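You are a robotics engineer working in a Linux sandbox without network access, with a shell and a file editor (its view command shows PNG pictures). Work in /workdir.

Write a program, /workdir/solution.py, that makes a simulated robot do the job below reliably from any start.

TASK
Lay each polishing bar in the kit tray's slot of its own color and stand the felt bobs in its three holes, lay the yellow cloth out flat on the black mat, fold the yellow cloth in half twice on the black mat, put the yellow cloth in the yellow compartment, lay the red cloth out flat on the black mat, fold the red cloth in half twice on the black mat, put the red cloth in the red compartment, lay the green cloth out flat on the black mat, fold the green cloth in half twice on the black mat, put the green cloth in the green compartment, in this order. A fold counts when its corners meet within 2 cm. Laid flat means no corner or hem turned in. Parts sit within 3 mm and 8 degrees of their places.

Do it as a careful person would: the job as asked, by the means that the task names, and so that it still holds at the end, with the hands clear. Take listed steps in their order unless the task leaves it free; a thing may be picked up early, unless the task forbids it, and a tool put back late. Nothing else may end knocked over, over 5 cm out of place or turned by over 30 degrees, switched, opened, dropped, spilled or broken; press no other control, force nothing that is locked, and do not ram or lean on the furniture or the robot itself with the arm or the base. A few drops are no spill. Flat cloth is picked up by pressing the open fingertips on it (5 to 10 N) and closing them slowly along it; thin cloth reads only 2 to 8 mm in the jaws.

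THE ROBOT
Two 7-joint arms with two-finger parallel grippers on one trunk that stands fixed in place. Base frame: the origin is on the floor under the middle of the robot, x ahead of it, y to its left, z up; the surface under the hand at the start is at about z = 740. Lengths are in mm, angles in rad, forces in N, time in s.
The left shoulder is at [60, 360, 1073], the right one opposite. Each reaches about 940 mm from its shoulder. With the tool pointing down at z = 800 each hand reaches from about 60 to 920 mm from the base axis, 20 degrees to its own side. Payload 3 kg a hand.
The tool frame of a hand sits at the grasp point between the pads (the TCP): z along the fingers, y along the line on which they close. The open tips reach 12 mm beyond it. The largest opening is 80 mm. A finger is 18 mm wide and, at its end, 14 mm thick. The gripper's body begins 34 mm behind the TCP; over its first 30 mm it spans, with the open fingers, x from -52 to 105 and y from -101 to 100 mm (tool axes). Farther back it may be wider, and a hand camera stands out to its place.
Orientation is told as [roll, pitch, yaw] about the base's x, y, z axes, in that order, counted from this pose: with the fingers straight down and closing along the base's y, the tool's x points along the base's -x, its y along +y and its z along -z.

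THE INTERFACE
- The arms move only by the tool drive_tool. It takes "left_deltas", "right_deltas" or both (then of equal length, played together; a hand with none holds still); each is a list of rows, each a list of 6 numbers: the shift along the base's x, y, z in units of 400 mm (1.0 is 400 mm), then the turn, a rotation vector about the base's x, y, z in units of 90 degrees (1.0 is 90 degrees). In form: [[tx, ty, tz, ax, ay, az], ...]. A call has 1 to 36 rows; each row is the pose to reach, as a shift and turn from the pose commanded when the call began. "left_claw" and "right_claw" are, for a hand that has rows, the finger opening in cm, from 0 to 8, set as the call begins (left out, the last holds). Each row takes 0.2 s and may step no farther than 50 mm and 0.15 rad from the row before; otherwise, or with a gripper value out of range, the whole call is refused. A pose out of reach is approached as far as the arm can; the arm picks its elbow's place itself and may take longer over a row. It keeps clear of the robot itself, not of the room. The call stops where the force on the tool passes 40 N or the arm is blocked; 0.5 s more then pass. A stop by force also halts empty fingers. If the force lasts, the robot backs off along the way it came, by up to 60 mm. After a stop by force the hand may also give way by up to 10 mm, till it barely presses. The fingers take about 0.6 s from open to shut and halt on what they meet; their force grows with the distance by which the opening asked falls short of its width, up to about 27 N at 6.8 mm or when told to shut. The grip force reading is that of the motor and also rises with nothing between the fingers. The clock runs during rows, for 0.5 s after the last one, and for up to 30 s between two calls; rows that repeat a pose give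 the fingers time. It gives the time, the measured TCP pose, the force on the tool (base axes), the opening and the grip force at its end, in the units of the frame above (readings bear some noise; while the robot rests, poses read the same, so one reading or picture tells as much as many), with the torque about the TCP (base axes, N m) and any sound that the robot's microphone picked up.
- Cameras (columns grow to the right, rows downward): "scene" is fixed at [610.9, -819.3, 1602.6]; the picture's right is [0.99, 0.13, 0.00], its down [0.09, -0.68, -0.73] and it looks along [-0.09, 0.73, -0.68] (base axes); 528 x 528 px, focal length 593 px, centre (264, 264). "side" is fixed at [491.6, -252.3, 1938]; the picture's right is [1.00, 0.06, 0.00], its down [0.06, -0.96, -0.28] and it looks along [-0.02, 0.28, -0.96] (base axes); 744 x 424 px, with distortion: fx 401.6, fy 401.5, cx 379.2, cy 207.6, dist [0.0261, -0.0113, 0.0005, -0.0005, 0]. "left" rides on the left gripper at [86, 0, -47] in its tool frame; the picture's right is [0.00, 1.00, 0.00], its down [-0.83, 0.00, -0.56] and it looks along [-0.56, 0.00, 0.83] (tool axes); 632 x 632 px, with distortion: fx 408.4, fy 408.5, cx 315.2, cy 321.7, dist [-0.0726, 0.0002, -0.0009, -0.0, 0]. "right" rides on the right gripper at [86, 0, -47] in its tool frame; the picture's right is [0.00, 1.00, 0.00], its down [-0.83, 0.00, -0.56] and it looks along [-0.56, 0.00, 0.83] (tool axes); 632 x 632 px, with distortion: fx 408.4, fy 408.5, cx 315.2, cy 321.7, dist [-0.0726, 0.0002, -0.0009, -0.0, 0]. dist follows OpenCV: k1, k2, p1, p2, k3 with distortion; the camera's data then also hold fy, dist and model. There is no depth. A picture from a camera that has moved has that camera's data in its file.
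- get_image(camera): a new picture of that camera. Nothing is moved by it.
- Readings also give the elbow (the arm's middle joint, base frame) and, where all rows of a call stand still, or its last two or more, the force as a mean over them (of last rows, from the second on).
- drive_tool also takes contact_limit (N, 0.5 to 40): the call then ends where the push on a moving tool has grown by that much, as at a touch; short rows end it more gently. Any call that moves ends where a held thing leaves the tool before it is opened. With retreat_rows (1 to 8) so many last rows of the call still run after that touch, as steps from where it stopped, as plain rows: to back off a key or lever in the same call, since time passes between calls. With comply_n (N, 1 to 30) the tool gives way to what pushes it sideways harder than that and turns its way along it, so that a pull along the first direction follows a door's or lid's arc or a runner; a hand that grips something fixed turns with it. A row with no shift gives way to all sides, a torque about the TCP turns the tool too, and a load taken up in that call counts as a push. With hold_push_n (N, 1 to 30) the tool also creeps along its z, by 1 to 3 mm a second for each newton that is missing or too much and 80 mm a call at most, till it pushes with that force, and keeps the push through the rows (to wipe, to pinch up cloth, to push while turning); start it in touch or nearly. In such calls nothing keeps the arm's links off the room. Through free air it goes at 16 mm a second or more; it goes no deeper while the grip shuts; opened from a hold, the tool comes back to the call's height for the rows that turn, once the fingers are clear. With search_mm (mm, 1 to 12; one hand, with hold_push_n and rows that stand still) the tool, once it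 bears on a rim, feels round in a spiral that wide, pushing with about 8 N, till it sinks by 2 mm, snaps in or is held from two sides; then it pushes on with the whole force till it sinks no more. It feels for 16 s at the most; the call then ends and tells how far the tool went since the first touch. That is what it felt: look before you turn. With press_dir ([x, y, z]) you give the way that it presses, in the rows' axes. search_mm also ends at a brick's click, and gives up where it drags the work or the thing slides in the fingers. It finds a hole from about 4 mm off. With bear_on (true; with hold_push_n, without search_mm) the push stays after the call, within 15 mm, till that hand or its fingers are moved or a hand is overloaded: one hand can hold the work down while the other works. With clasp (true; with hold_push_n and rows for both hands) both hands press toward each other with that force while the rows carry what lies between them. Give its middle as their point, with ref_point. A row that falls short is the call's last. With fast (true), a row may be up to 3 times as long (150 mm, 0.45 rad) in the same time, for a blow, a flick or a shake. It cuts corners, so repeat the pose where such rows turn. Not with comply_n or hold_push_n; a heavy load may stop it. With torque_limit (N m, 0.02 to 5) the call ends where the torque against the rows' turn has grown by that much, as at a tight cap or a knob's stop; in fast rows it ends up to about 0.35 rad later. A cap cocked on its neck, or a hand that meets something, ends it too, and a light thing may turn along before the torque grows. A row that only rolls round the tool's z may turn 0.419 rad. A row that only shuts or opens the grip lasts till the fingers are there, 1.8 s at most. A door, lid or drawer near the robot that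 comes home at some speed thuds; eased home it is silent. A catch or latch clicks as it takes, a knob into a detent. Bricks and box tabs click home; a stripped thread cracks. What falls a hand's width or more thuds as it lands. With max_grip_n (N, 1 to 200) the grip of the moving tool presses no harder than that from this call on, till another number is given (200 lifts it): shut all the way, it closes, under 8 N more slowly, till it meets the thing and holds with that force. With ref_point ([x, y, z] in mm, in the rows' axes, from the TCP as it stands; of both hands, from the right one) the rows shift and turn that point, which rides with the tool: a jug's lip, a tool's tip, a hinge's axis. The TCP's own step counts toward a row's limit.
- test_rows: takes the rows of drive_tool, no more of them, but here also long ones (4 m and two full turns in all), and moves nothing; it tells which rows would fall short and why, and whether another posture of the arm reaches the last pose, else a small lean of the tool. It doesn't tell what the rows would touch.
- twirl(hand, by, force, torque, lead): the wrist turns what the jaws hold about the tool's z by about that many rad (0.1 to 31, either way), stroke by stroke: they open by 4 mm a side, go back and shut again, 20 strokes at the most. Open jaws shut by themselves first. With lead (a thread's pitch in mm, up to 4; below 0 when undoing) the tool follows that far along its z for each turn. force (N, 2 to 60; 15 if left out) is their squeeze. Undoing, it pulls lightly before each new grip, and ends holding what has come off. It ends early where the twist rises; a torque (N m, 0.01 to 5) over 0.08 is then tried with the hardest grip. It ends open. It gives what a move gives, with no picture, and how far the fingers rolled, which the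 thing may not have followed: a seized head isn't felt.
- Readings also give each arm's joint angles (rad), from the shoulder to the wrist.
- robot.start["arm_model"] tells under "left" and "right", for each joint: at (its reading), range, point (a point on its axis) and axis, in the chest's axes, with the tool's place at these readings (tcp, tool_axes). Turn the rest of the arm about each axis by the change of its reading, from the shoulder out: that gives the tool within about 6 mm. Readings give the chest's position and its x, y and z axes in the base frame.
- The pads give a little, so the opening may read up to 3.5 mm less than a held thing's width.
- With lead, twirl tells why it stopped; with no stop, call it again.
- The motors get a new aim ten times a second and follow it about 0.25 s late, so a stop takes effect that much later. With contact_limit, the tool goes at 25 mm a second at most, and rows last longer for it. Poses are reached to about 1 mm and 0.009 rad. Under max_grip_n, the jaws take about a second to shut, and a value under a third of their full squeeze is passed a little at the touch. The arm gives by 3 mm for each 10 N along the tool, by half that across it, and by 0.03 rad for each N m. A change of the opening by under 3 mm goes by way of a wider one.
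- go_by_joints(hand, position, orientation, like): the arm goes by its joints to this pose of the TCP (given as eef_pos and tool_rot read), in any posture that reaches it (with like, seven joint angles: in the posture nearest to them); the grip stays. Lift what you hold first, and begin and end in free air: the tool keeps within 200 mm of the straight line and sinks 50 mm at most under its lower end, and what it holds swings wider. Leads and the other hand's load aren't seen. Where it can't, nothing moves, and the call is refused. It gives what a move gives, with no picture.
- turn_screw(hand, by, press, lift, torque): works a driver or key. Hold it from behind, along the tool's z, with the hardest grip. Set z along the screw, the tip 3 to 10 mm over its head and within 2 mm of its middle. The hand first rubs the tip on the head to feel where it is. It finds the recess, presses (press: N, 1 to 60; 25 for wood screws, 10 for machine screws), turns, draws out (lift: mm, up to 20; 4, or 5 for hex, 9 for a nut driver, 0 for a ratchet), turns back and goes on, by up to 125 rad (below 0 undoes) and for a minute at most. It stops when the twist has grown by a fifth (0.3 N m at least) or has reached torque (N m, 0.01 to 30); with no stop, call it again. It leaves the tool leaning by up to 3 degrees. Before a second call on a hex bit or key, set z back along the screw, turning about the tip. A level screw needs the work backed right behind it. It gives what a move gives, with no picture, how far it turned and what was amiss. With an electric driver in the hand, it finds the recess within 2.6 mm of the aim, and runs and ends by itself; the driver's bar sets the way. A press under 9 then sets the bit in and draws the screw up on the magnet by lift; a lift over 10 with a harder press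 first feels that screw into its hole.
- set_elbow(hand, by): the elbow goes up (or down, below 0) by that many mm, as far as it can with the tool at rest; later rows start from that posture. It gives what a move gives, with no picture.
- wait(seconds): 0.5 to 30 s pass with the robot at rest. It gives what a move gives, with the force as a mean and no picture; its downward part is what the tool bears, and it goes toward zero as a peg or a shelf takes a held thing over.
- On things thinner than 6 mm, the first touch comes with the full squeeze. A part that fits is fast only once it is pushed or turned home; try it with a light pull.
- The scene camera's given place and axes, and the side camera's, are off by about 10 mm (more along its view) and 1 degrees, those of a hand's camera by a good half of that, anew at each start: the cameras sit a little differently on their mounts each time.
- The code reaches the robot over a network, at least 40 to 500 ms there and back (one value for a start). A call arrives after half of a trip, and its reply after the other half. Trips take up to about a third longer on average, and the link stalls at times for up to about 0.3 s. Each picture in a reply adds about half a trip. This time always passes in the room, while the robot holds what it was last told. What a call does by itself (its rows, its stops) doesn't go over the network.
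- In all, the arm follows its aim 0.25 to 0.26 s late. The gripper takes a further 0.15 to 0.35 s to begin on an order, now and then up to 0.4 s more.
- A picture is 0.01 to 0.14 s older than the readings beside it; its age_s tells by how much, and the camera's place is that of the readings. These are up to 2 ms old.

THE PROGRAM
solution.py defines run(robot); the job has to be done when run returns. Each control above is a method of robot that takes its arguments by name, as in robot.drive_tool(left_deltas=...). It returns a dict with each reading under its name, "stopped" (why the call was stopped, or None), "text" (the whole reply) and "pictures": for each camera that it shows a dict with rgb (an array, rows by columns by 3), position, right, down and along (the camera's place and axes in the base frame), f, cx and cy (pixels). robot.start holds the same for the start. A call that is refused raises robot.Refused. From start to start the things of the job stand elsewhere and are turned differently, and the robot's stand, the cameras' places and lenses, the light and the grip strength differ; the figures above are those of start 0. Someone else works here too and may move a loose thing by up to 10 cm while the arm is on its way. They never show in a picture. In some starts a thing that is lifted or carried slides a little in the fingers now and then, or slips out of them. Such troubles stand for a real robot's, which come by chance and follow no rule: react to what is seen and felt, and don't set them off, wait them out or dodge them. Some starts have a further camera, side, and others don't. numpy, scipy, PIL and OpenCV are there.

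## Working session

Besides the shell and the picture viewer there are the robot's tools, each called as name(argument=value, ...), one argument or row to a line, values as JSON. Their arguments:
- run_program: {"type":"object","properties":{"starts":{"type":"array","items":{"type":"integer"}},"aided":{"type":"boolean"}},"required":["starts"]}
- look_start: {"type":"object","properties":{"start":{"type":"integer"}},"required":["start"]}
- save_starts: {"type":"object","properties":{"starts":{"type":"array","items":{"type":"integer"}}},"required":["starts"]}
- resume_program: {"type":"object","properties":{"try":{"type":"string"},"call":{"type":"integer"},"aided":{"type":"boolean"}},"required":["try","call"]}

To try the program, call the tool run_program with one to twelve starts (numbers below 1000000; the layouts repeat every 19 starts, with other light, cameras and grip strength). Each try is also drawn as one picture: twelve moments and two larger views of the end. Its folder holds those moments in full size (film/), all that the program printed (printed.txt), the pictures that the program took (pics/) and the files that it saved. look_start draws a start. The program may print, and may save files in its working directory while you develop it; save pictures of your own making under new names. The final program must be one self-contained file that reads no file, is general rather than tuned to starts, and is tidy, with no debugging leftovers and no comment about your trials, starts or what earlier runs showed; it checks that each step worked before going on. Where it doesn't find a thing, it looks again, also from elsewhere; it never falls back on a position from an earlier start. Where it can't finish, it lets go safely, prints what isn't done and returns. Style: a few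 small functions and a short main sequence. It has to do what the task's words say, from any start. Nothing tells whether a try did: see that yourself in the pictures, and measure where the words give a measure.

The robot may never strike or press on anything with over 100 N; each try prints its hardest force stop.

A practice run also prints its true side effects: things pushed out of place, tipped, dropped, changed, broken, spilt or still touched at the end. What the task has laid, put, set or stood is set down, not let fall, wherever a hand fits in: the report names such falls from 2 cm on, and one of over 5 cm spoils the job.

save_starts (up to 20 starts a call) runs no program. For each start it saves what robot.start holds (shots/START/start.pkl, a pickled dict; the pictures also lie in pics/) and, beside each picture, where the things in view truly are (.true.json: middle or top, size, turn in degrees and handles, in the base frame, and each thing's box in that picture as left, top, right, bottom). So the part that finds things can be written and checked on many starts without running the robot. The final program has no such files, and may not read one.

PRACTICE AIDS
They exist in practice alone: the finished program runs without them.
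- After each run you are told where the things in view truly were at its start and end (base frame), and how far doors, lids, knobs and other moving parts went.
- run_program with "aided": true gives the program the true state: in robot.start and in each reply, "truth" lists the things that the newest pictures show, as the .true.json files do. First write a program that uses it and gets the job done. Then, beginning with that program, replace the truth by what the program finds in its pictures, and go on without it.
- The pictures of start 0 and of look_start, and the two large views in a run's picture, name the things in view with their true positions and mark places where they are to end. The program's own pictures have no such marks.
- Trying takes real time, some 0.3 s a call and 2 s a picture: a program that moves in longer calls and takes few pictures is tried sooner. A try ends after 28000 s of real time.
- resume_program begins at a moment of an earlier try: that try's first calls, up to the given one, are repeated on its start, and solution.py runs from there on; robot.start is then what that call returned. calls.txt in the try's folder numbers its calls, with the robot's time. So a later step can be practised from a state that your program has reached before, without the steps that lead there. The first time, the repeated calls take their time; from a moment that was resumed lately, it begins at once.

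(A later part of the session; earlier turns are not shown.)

```bash
cd /workdir; grep -h RES runs/015_start*/log.txt; tail -3 runs/015_start0/log.txt | cut -c1-200
```

```text
RES 400 up -0 B0 4 B0 B0 | 3 B-1 1 AB-0 B1 | 7 B2 B0 B0 -1 |
RES 400 lean 0 B-1 -0 B-0 0 | 4 B1 B0 B1 0 | -1 B1 1 4 4 |
RES 400 up 3 B-0 B-1 B0 B1 | 6 B1 2 B0 B0 | 6 B0 B0 B1 B-0 |
RES 400 lean 2 B0 3 B-0 3 | 4 B2 6 B-0 7 | 7 B3 10 B-0 3 |
RES 400 roll 1 -0 0 -0 1 | 7 4 0 10 0 | 6 7 7 11 4 |
RES 400 yaw0 2 3 -0 3 B-1 | 3 5 4 3 B1 | 9 9 B1 8 B2 |
RES 400 elbow -0 4 3 5 1 | 7 4 4 B1 B0 | 6 7 B1 B1 B0 |
RES 540 up 1 -1 -0 -0 2 | 2 3 5 5 3 | 7 8 9 8 10 |
RES 540 lean 0 0 0 -0 3 | 6 4 4 5 7 | 6 5 9 8 9 |
RES 540 roll -1 1 0 -1 -1 | 6 5 3 5 4 | 8 9 7 9 7 |
RES 540 yaw0 0 0 0 2 B-1 | 6 6 5 5 B0 | 6 8 B0 8 B1 |
RES 540 elbow -0 2 3 4 4 | 4 5 4 6 4 | 9 6 8 5 8 |
RES 400 lean 0 B-1 -0 B-0 0 | 4 B1 B0 B1 0 | -1 B1 1 4 4 |
t102  n2 l[262.8,221.9,729.7] F[0,0,0] w0.1 g0  left hand out of reach, approached as far as the arm can: row 1 (row 1: the arm would meet the robot's body; short by 23.0 mm and 0.0 rad)
t103  n5 l[284.6,222.1,743.2] F[-4,0,0] w1.6 g0 stopped in row 2 (left hand): the force on the tool passed its limit at 40 N (the readings are from 
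```

```bash
cd /workdir && ls && cat build.sh && cat src/a_core.py
```

```text
__pycache__
base.py
build.sh
dev.py
exp
mont.py
off.py
old
pics
py
runs
shots
solution.py
src
start0
tmp
#!/bin/bash
# build.sh EXPERIMENT.py -> solution.py with dev helpers;  build.sh -> final
cd /workdir
if [ -z "$1" ]; then cat src/[a-z]_*.py > solution.py; else cat src/[a-y]_*.py dev.py "$1" > solution.py; fi
python3 -m py_compile solution.py && wc -l solution.py
"""Pack a polishing kit: bars into slots, bobs into holes, three cloths spread, folded and put away."""
from itertools import combinations, product

import cv2
import numpy as np
from scipy.ndimage import gaussian_filter1d, map_coordinates
from scipy.optimize import least_squares
from scipy.signal import find_peaks
from scipy.spatial.distance import cdist
from scipy.spatial.transform import Rotation
from scipy.stats import siegelslopes

PI = np.pi
HANDS = ("left", "right")
SIDE = {"left": 1, "right": -1}
OTHER = {"left": "right", "right": "left"}
UP = np.array([0.0, 0.0, 1.0])
TIP = 12.0  # the fingertips reach this far beyond the TCP
COLOURS = {  # ranges of hue and saturation
    "white": (-120, 240, 0.0, 0.24), "blue": (200, 235, 0.3, 1.0), "brown": (11, 26, 0.35, 1.0),
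    "yellow": (38.5, 66, 0.58, 1.0), "red": (-25, 10.5, 0.35, 1.0), "green": (100, 160, 0.22, 1.0),
}


class Trouble(Exception):
    """A step did not work."""


# ---------------------------------------------------------------- geometry

def vec(*values):
    return np.array(values, float)


def at(point, z):
    return vec(point[0], point[1], z)


def norm(v):
    return float(np.linalg.norm(v))


def unit(v):
    return v / max(norm(v), 1e-9)


def heading(angle):
    return vec(np.cos(angle), np.sin(angle), 0)


def bearing(v):
    return float(np.arctan2(v[1], v[0]))


def wrap(angle, period=2 * PI, about=0.0):
    return (angle - about + period / 2) % period - period / 2 + about


def spin(rotvec):
    return Rotation.from_rotvec(rotvec).as_matrix()


def tool(yaw=0.0, pitch=0.0, roll=0.0):
    """Tool axes as columns; with no angles the fingers point down and close along y."""
    return Rotation.from_euler("xyz", [roll, pitch, yaw]).as_matrix() @ np.diag([-1.0, 1.0, -1.0])


def outward(hand, turn=0.0, pitch=0.0):
    """Tool axes with the camera on the hand's own side; pitch -pi/2 points it at the other hand."""
    return tool(-SIDE[hand] * PI / 2 + turn, pitch)


# ---------------------------------------------------------------- pictures

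class Picture:
    """A hand camera's picture with its corrected pose and neutral colours."""

    def __init__(self, data, place, mount, gains):
        self.rgb = data["rgb"].astype(np.float32) * gains.astype(np.float32)
        self.lens = np.array([[data["f"], 0, data["cx"]], [0, data.get("fy", data["f"]), data["cy"]], [0, 0, 1.0]])
        self.dist = np.array(data.get("dist", np.zeros(5)), float)
        axes = np.column_stack([data["right"], data["down"], data["along"]])
        self.given = place, Rotation.from_matrix(axes).as_matrix()
        self.remount(mount)

    def remount(self, mount):
        self.eye = self.given[0] + self.given[1] @ mount[:3]
        self.axes = self.given[1] @ spin(mount[3:])

    def project(self, points):
        local = (np.asarray(points, float) - self.eye) @ self.axes
        depth = np.maximum(local[..., 2], 1e-3)
        x, y = np.clip(local[..., 0] / depth, -1.5, 1.5), np.clip(local[..., 1] / depth, -1.5, 1.5)
        k1, k2, p1, p2, k3 = self.dist
        r2 = x * x + y * y
        radial = 1 + r2 * (k1 + r2 * (k2 + r2 * k3))
        u = x * radial + 2 * p1 * x * y + p2 * (r2 + 2 * x * x)
        v = y * radial + 2 * p2 * x * y + p1 * (r2 + 2 * y * y)
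        return np.stack([u, v], -1) * np.diag(self.lens)[:2] + self.lens[:2, 2]

    def rays(self, pixels):
        flat = cv2.undistortPoints(np.asarray(pixels, float).reshape(-1, 1, 2), self.lens, self.dist)[:, 0]
        rays = np.column_stack([flat, np.ones(len(flat))]) @ self.axes.T
        return rays / np.linalg.norm(rays, axis=1, keepdims=True)

    def on_plane(self, pixels, z):
        rays = self.rays(pixels)
        return self.eye + rays * ((z - self.eye[2]) / rays[:, 2])[:, None]

    def sees(self, points, margin=2):
        pixels = self.project(points)
        return np.all((pixels > margin) & (pixels < vec(*self.rgb.shape[1::-1]) - 1 - margin), axis=-1)

    def sample(self, points):
        """Colours at a grid of points; black where the picture does not reach."""
        pixels = self.project(points).astype(np.float32)
        return cv2.remap(self.rgb, pixels[..., 0], pixels[..., 1], cv2.INTER_LINEAR)


class Plan:
    """A picture redrawn as seen from above, for things at the height of middle; rows run along x."""

    def __init__(self, picture, middle, reach, cell=1.0):
        self.corner, self.cell = middle - vec(reach, reach, 0), cell
        steps = np.arange(0, 2 * reach, cell)
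        self.points = self.corner + np.stack(np.meshgrid(steps, steps, [0.0], indexing="ij"), -1)[:, :, 0]
        self.rgb = picture.sample(self.points)
        self.seen = picture.sees(self.points)

    def place(self, pixels):
        """Base coordinates of (column, row) pixels."""
        pixels = np.asarray(pixels, float)
        return self.corner + self.cell * np.stack([pixels[..., 1], pixels[..., 0], 0 * pixels[..., 0]], -1)


def coloured(rgb, colour):
    """Brightness where the picture has this colour, zero elsewhere."""
    hue, saturation, value = cv2.split(cv2.cvtColor(cv2.GaussianBlur(rgb, (0, 0), 0.8), cv2.COLOR_RGB2HSV))
    hue = wrap(hue, 360, 60)
    first, last, palest, deepest = COLOURS[colour]
    return value * ((first <= hue) & (hue <= last) & (palest <= saturation) & (saturation <= deepest) & (value > 14))


def patches(mask, least=20):
    """The connected parts of a mask, largest first."""
    count, labels, stats, _ = cv2.connectedComponentsWithStats(mask.astype(np.uint8))
    order = sorted(range(1, count), key=lambda i: -stats[i, cv2.CC_STAT_AREA])
    return [labels == i for i in order if stats[i, cv2.CC_STAT_AREA] >= least]


def outline(mask):
    contours, _ = cv2.findContours(mask.astype(np.uint8), cv2.RETR_EXTERNAL, cv2.CHAIN_APPROX_NONE)
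    return max(contours, key=len)[:, 0].astype(float)


def grown(mask, size):
    return cv2.dilate(mask.astype(np.uint8), cv2.getStructuringElement(cv2.MORPH_ELLIPSE, (size | 1, size | 1))) > 0


def opened(mask, size):
    return grown(~grown(~mask, size), size)


def box_round(points):
    """Middle, length, width and bearing of the smallest rectangle round points on a level."""
    (x, y), (a, b), degrees = cv2.minAreaRect(points[:, :2].astype(np.float32))
    return vec(x, y, points[0, 2]), max(a, b), min(a, b), wrap(np.radians(degrees + (a < b) * 90), PI)


def faces(plan, colour, length, width, slack):
    """Middle and bearing of each evenly lit face of this colour and size, brightest first."""
    light, found = coloured(plan.rgb, colour), []
    peaks = cv2.GaussianBlur(light, (0, 0), 2.5 / plan.cell)
    for _ in range(25):
        spot = np.unravel_index(peaks.argmax(), peaks.shape)
        if peaks[spot] < 45:
            break
        for share in (0.88, 0.8):
            labels = cv2.connectedComponents(opened(light > share * peaks[spot], 5).astype(np.uint8))[1]
            face = (labels == labels[spot]) & (labels > 0)
            if face.any():
                middle, long, short, yaw = box_round(plan.place(outline(face)))
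                full = face.sum() * plan.cell ** 2 > 0.7 * long * short
                if full and max(abs(long - length), abs(short - width)) < slack:
                    found.append((middle, yaw))
                    break
        face[spot] = True
        peaks[grown(face, int(12 / plan.cell))] = 0
    return found


def meeting(eyes, rays):
    """The point nearest to all the rays, and its greatest distance from one of them."""
    across = [np.eye(3) - np.outer(ray, ray) for ray in rays]
    point = np.linalg.lstsq(sum(across), sum(a @ eye for a, eye in zip(across, eyes)), rcond=None)[0]
    return point, max(norm(a @ (point - eye)) for a, eye in zip(across, eyes))


# ---------------------------------------------------------------- the robot

class Rig:
    """The robot, driven by poses in the base frame, with calibrated hand cameras."""

    def __init__(self, robot):
        self.robot, self.state = robot, robot.start
        self.mount = {hand: np.zeros(6) for hand in HANDS}
        self.gains = {hand: np.ones(3) for hand in HANDS}
        self.camera = {}
        for hand in HANDS:
            data, axes = robot.start["pictures"][hand], self.axes(hand)
            self.camera[hand] = (data["position"] - self.tcp(hand)) @ axes, data["along"] @ axes

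    def tcp(self, hand):
        return vec(*self.state[hand + "_eef_pos"])

    def axes(self, hand):
        return tool(*self.state[hand + "_tool_rot"][::-1])

    def width(self, hand):
        return self.state[hand + "_width"]

    def force(self, hand):
        return vec(*self.state.get(hand + "_mean force", self.state[hand + "_wrist_force"]))

    def look(self, hand):
        place = self.tcp(hand) + self.axes(hand) @ self.camera[hand][0]
        return Picture(self.robot.get_image(camera=hand)["pictures"][hand], place, self.mount[hand], self.gains[hand])

    def wait(self, seconds):
        self.state = self.robot.wait(seconds=seconds)

    def viewpoint(self, hand, target, distance, axes):
        """The tool pose from which the hand's camera looks at target."""
        place, along = self.camera[hand]
        return target - axes @ (place + distance * along), axes

    def drive(self, rows, jaws=None, **options):
        """One call with rows of (shift in mm, turn in rad); tells why it was stopped, if it was."""
        for hand, steps in rows.items():
            options[hand + "_deltas"] = (np.array(steps, float) / np.repeat([400, PI / 2], 3)).tolist()
            if jaws is not None:
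                options[hand + "_claw"] = jaws / 10
        self.state = self.robot.drive_tool(**options)
        return self.state["stopped"]

    def stay(self, hands, rows=1, **options):
        return self.drive({hand: np.zeros((rows, 6)) for hand in hands}, **options)

    def follow(self, ways, step=45.0, ease=False, rest=0, **options):
        """Take each hand through its (point, axes) stations in step with the other; axes may be None."""
        paths = self.interpolate(ways, step, ease, rest)
        bases = {hand: (self.tcp(hand), self.axes(hand)) for hand in ways}
        for first in range(0, max(map(len, paths.values())), 36):
            parts = {hand: path[first:first + 36] for hand, path in paths.items()}
            rows = {hand: [[*(point - bases[hand][0]), *Rotation.from_matrix(axes @ bases[hand][1].T).as_rotvec()]
                           for point, axes in part] for hand, part in parts.items()}
            if self.drive(rows, **options):
                break
            bases = {hand: part[-1] for hand, part in parts.items()}
        return self.state["stopped"]

    def interpolate(self, ways, step, ease, rest):
        count, legs = max(map(len, ways.values())), {}
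        for hand, way in ways.items():
            point, axes, legs[hand] = self.tcp(hand), self.axes(hand), []
            for goal, goal_axes in list(way) + [way[-1]] * (count - len(way)):
                goal_axes = axes if goal_axes is None else goal_axes
                legs[hand].append((point, axes, goal - point, Rotation.from_matrix(goal_axes @ axes.T).as_rotvec()))
                point, axes = goal, goal_axes
        cost = np.max([[max(norm(leg[2]) / step, norm(leg[3]) / 0.14, 1e-6) for leg in legs[hand]] for hand in ways], 0)
        ticks = np.arange(int(np.ceil(cost.sum())) + 4 * ease)
        speed = np.minimum(np.minimum(ticks + 1, len(ticks) - ticks), 5 if ease else 1)
        progress = np.interp(np.cumsum(speed) / speed.sum() * cost.sum(), np.r_[0, np.cumsum(cost)], range(count + 1))
        paths = {hand: [] for hand in ways}
        for part in np.r_[progress, [count] * rest]:
            index = min(int(part), count - 1)
            for hand in ways:
                point, axes, shift, turn = legs[hand][index]
                paths[hand].append((point + (part - index) * shift, spin((part - index) * turn) @ axes))
        return paths

    def move(self, ways, **options):
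        """Like follow, for free air: being stopped is trouble."""
        if self.follow(ways, **options):
            raise Trouble(self.state["stopped"])

    def go(self, hand, point, axes=None, **options):
        self.move({hand: [(point, axes)]}, **options)
```

```bash
cd /workdir && cat src/b_mat.py src/c_parts.py
```

```text
# ---------------------------------------------------------------- the mat and the cameras

MAT, MAT_THICK = 300.0, 3.0
CALIBRATION_VIEWS = ((0.0, 0.3, 400), (1.3, -0.05, 400), (2.3, 0.25, 370), (3.2, 0.6, 340))  # yaw, pitch, distance


def rest_pose(hand):
    return vec(430, SIDE[hand] * 430, 1060), outward(hand)


def rough_mat(picture, z):
    """Middle and bearing of the dark square of the mat's size, or None."""
    plan = Plan(picture, at(picture.eye + picture.axes[:, 2] * (picture.eye[2] - z), z), 450, 2.0)
    grey = cv2.GaussianBlur(plan.rgb.max(axis=2), (0, 0), 1)
    for level in np.percentile(grey[plan.seen], [20, 30, 40, 15, 50, 10]):
        for part in patches(opened(plan.seen & (grey < 1.25 * level), 11), 0.75 * (MAT / 2) ** 2):
            middle, length, width, yaw = box_round(plan.place(outline(part)))
            if max(abs(length - MAT), abs(width - MAT)) < 20:
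                return middle, wrap(yaw, PI / 2)
    return None


def mat_edge(picture, middle, bearing_out):
    """Two pixels on the side of the mat that faces that way, or None."""
    out, along = heading(bearing_out), heading(bearing_out + PI / 2)
    across, places = np.arange(-40, 40, 0.25), np.linspace(-0.42, 0.42, 41) * MAT
    points = middle + np.outer(places, along)[:, None] + np.outer(across + MAT / 2, out)
    grey = np.mean([picture.sample(points + along * shift).mean(axis=2) for shift in (-2, 0, 2)], axis=0)
    light = gaussian_filter1d(grey, 4, axis=1) > 1.25 * np.median(grey[:, :40], axis=1, keepdims=True)
    slope, columns = gaussian_filter1d(grey, 3, axis=1, order=1) ** 3, np.arange(len(across))
    best = (slope * (np.abs(columns - light.argmax(axis=1)[:, None]) < 10)).argmax(axis=1)
    weight = np.maximum(slope, 1e-9) * (np.abs(columns - best[:, None]) <= 6)
    edge = weight @ across / weight.sum(axis=1)
    rise, offset = siegelslopes(edge, places)
    good = light.any(axis=1) & (np.abs(edge - offset - rise * places) < 0.4)
    if good.sum() < 18:
        return None
    ends = places[good][[0, -1]]
    line = np.polyval(np.polyfit(places[good], edge[good], 1), ends)
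    return picture.project(middle + np.outer(ends, along) + np.outer(line + MAT / 2, out))


def fit_mounts(pictures, middle, yaw):
    """Each camera's offset on its mount and the mat's pose that agree with all pictures."""
    spread, shake = np.repeat([5, 0.01], 3), 0.001
    views = [(index, picture) for index, hand in enumerate(HANDS) for picture in pictures[hand]]
    edges = [[mat_edge(picture, middle, yaw + side * PI / 2) for side in range(4)] for _, picture in views]

    def misfit(x):
        mounts, shakes, errors = x[4:16].reshape(2, 6) * spread, x[16:].reshape(-1, 3) * shake, []
        for (index, picture), own, sides in zip(views, shakes, edges):
            picture.remount(mounts[index] + np.r_[0, 0, 0, own])
            for side, pixels in enumerate(sides):
                out = heading(x[3] / 100 + side * PI / 2)
                foot_shows = (picture.eye - middle) @ out > MAT / 2
                if pixels is not None:
                    errors.extend((picture.on_plane(pixels, x[2] - MAT_THICK * foot_shows) - x[:3]) @ out - MAT / 2)
        return np.r_[errors, 0.15 * x[4:]]

    first = np.r_[middle, yaw * 100, np.zeros(12 + 3 * len(views))]
    fit = least_squares(misfit, least_squares(misfit, first).x, loss="soft_l1", f_scale=0.4)
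    errors = np.abs(fit.fun[:4 - len(first)])
    if len(errors) < 6 * len(views) or np.median(errors) > 0.4:
        raise Trouble("the cameras do not agree on the mat")
    return dict(zip(HANDS, fit.x[4:16].reshape(2, 6) * spread)), fit.x[:3], fit.x[3] / 100


def find_mat(rig):
    for y in (180, 330, 30):
        rig.go("left", *rig.viewpoint("left", vec(480, y, 743), 480, tool(0, 0.45)), jaws=80, rest=1)
        found = rough_mat(rig.look("left"), 743)
        if found:
            return found
    raise Trouble("the mat is not in sight")


def calibrate(rig):
    """Find the mat, and from several views of it where the cameras sit and how they tint."""
    rig.move({hand: [(at(rig.tcp(hand), 1060), None), rest_pose(hand)] for hand in HANDS}, jaws=80)
    middle, yaw = find_mat(rig)
    pictures = {hand: [] for hand in HANDS}
    for hand in HANDS:
        for turn, pitch, distance in CALIBRATION_VIEWS:
            rig.go(hand, *rig.viewpoint(hand, middle, distance, tool(-SIDE[hand] * turn, pitch)), rest=2)
            pictures[hand].append(rig.look(hand))
        rig.go(hand, *rest_pose(hand))
        tint = np.median([np.median(Plan(p, middle, 100, 4.0).rgb, axis=(0, 1)) for p in pictures[hand]], axis=0)
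        rig.gains[hand] = tint.mean() / tint
    rig.mount, middle, yaw = fit_mounts(pictures, middle, yaw)
    return middle, yaw
# ---------------------------------------------------------------- bars and bobs

BAR_COLOURS = ("white", "brown", "blue")
BAR_LENGTH, BAR_WIDTH, BAR_HEIGHT = 90.0, 28.0, 24.0
BOB_WIDTH, BOB_LENGTH, BOB_TOP = 18.0, 52.0, 58.0
TRAY_HEIGHT, TRAY_FLOOR = 34.0, 6.0
SLOT_PITCH, MARK_TO_SLOT, SLOT_DEPTH, HOLE_DEPTH = 52.0, 63.0, 11.0, 20.0
SURVEY = ((0, 0, 380), (0, 0, 500), (-60, 170, 450), (-60, -170, 450), (-200, 0, 450))  # shift in x and y, distance


class Insert:
    """The part of the tray with the slots and holes, known from the coloured mark before each slot."""

    def __init__(self, marks):
        self.yaw = wrap(box_round(np.array(list(marks.values())))[3] + PI / 2, PI)
        ahead, across, row = heading(self.yaw), heading(self.yaw + PI / 2), np.mean(list(marks.values()), axis=0)
        self.middle = row + MARK_TO_SLOT * ahead
        self.slots = {colour: self.middle + across * SLOT_PITCH * round((mark - row) @ across / SLOT_PITCH)
                      for colour, mark in marks.items()}
        self.holes = [self.middle + MARK_TO_SLOT * ahead + across * SLOT_PITCH * i for i in (-1, 0, 1)]

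    def covers(self, point):
        offset = (point - self.middle) @ spin(UP * self.yaw)
        return max(abs(offset[:2])) < 80


def find_insert(picture, near):
    plan = Plan(picture, near, 200, 0.6)
    for marks in product(*([middle for middle, _ in faces(plan, colour, 25, 21, 3.5)] for colour in BAR_COLOURS)):
        gaps = sorted(norm(a - b) for a, b in combinations(marks, 2))
        if np.allclose(gaps, vec(1, 1, 2) * SLOT_PITCH, atol=2.5):
            return Insert(dict(zip(BAR_COLOURS, marks)))
    return None


def find_bars(picture, colour, near):
    return faces(Plan(picture, near, 250), colour, BAR_LENGTH - 1, BAR_WIDTH - 1, 5)


def find_bobs(picture, near):
    return faces(Plan(picture, near, 220, 0.7), "white", BOB_WIDTH - 1, BOB_WIDTH - 1, 3.5)


def overreach(hand, point):
    """How far beyond the easy reach of an upright tool a point on the table lies."""
    return np.linalg.norm(point[..., :2] - vec(60, SIDE[hand] * 360), axis=-1) - 780


def upright(hand, point, yaw):
    """Tool axes for taking something there, leaning no more than the reach asks for."""
    return tool(yaw, -np.clip(overreach(hand, point) / 170, 0, 0.4))


def take_over(rig, hand):
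    """Send the other hand to its rest, out of this one's way."""
    other = OTHER[hand]
    if norm(rig.tcp(other) - rest_pose(other)[0]) > 10:
        rig.move({other: [(at(rig.tcp(other), max(rig.tcp(other)[2], 950)), None), rest_pose(other)]})


def travel(rig, hand, point, axes, clear=890, **options):
    """Go there by way of a height that clears everything on the table."""
    here, way = rig.tcp(hand), []
    if norm((point - here)[:2]) > 30:
        way = [(at(end, clear), turned) for end, turned in ((here, None), (point, axes)) if end[2] < clear]
    rig.move({hand: way + [(point, axes)]}, **options)


def survey(rig, hand, near, find, what):
    """Look for something about near, from one place after another."""
    take_over(rig, hand)
    for dx, dy, distance in SURVEY:
        target = near + vec(dx, dy, 0)
        axes = tool(0, np.interp(target[0], [520, 720], [0.45, 0.1]))
        travel(rig, hand, *rig.viewpoint(hand, target, distance, axes), jaws=80, rest=1)
        found = find(rig.look(hand))
        if found:
            return found
    raise Trouble(f"{what} is not in sight")


def pick_up(rig, hand, top, yaw, find, width, depth):
    """Take the part whose top was seen there, the TCP so deep below that top; find gives (top, yaw) pairs."""
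    take_over(rig, hand)
    for _ in range(4):
        travel(rig, hand, top + 60 * UP, upright(hand, top, wrap(yaw, PI)), jaws=width + 8, rest=1)
        seen = [found for found in find(rig.look(hand), top) if norm(found[0] - top) < 130]
        if not seen:
            raise Trouble("the part is no longer there")
        was, (top, yaw) = top, min(seen, key=lambda found: norm(found[0] - top))
        if norm(top - was) < 8:
            break
    axes = upright(hand, top, wrap(yaw, PI))
    rig.go(hand, top + (TIP + 6) * UP, axes)
    blocked = rig.follow({hand: [(top - depth * UP, axes)]}, contact_limit=6)
    if not blocked:
        rig.stay([hand], jaws=0)
    holds = not blocked and abs(rig.width(hand) - width + 1.5) < 3.5
    grip = (rig.tcp(hand) - top) @ spin(UP * wrap(yaw, PI))
    if not holds:
        rig.stay([hand], jaws=width + 8)
    rig.go(hand, rig.tcp(hand) + 35 * UP, step=20)
    if not holds:
        raise Trouble("the fingers missed the part")
    return grip


def lower_into(rig, hand, place, axes, depth, offsets):
    """Lower what is held, its foot at the rim when the TCP is at place, until it has sunk that deep."""
    for offset in offsets:
        rig.go(hand, place + offset + 4 * UP, axes, step=25, rest=1)
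        rig.follow({hand: [(place + offset - (depth + 12) * UP, axes)]}, contact_limit=3, step=4)
        log('   sunk', place[2] - rig.tcp(hand)[2], offset)
        if rig.tcp(hand)[2] < place[2] - 0.6 * depth:
            return True
        rig.go(hand, at(rig.tcp(hand), place[2] + 4))
    return False
```

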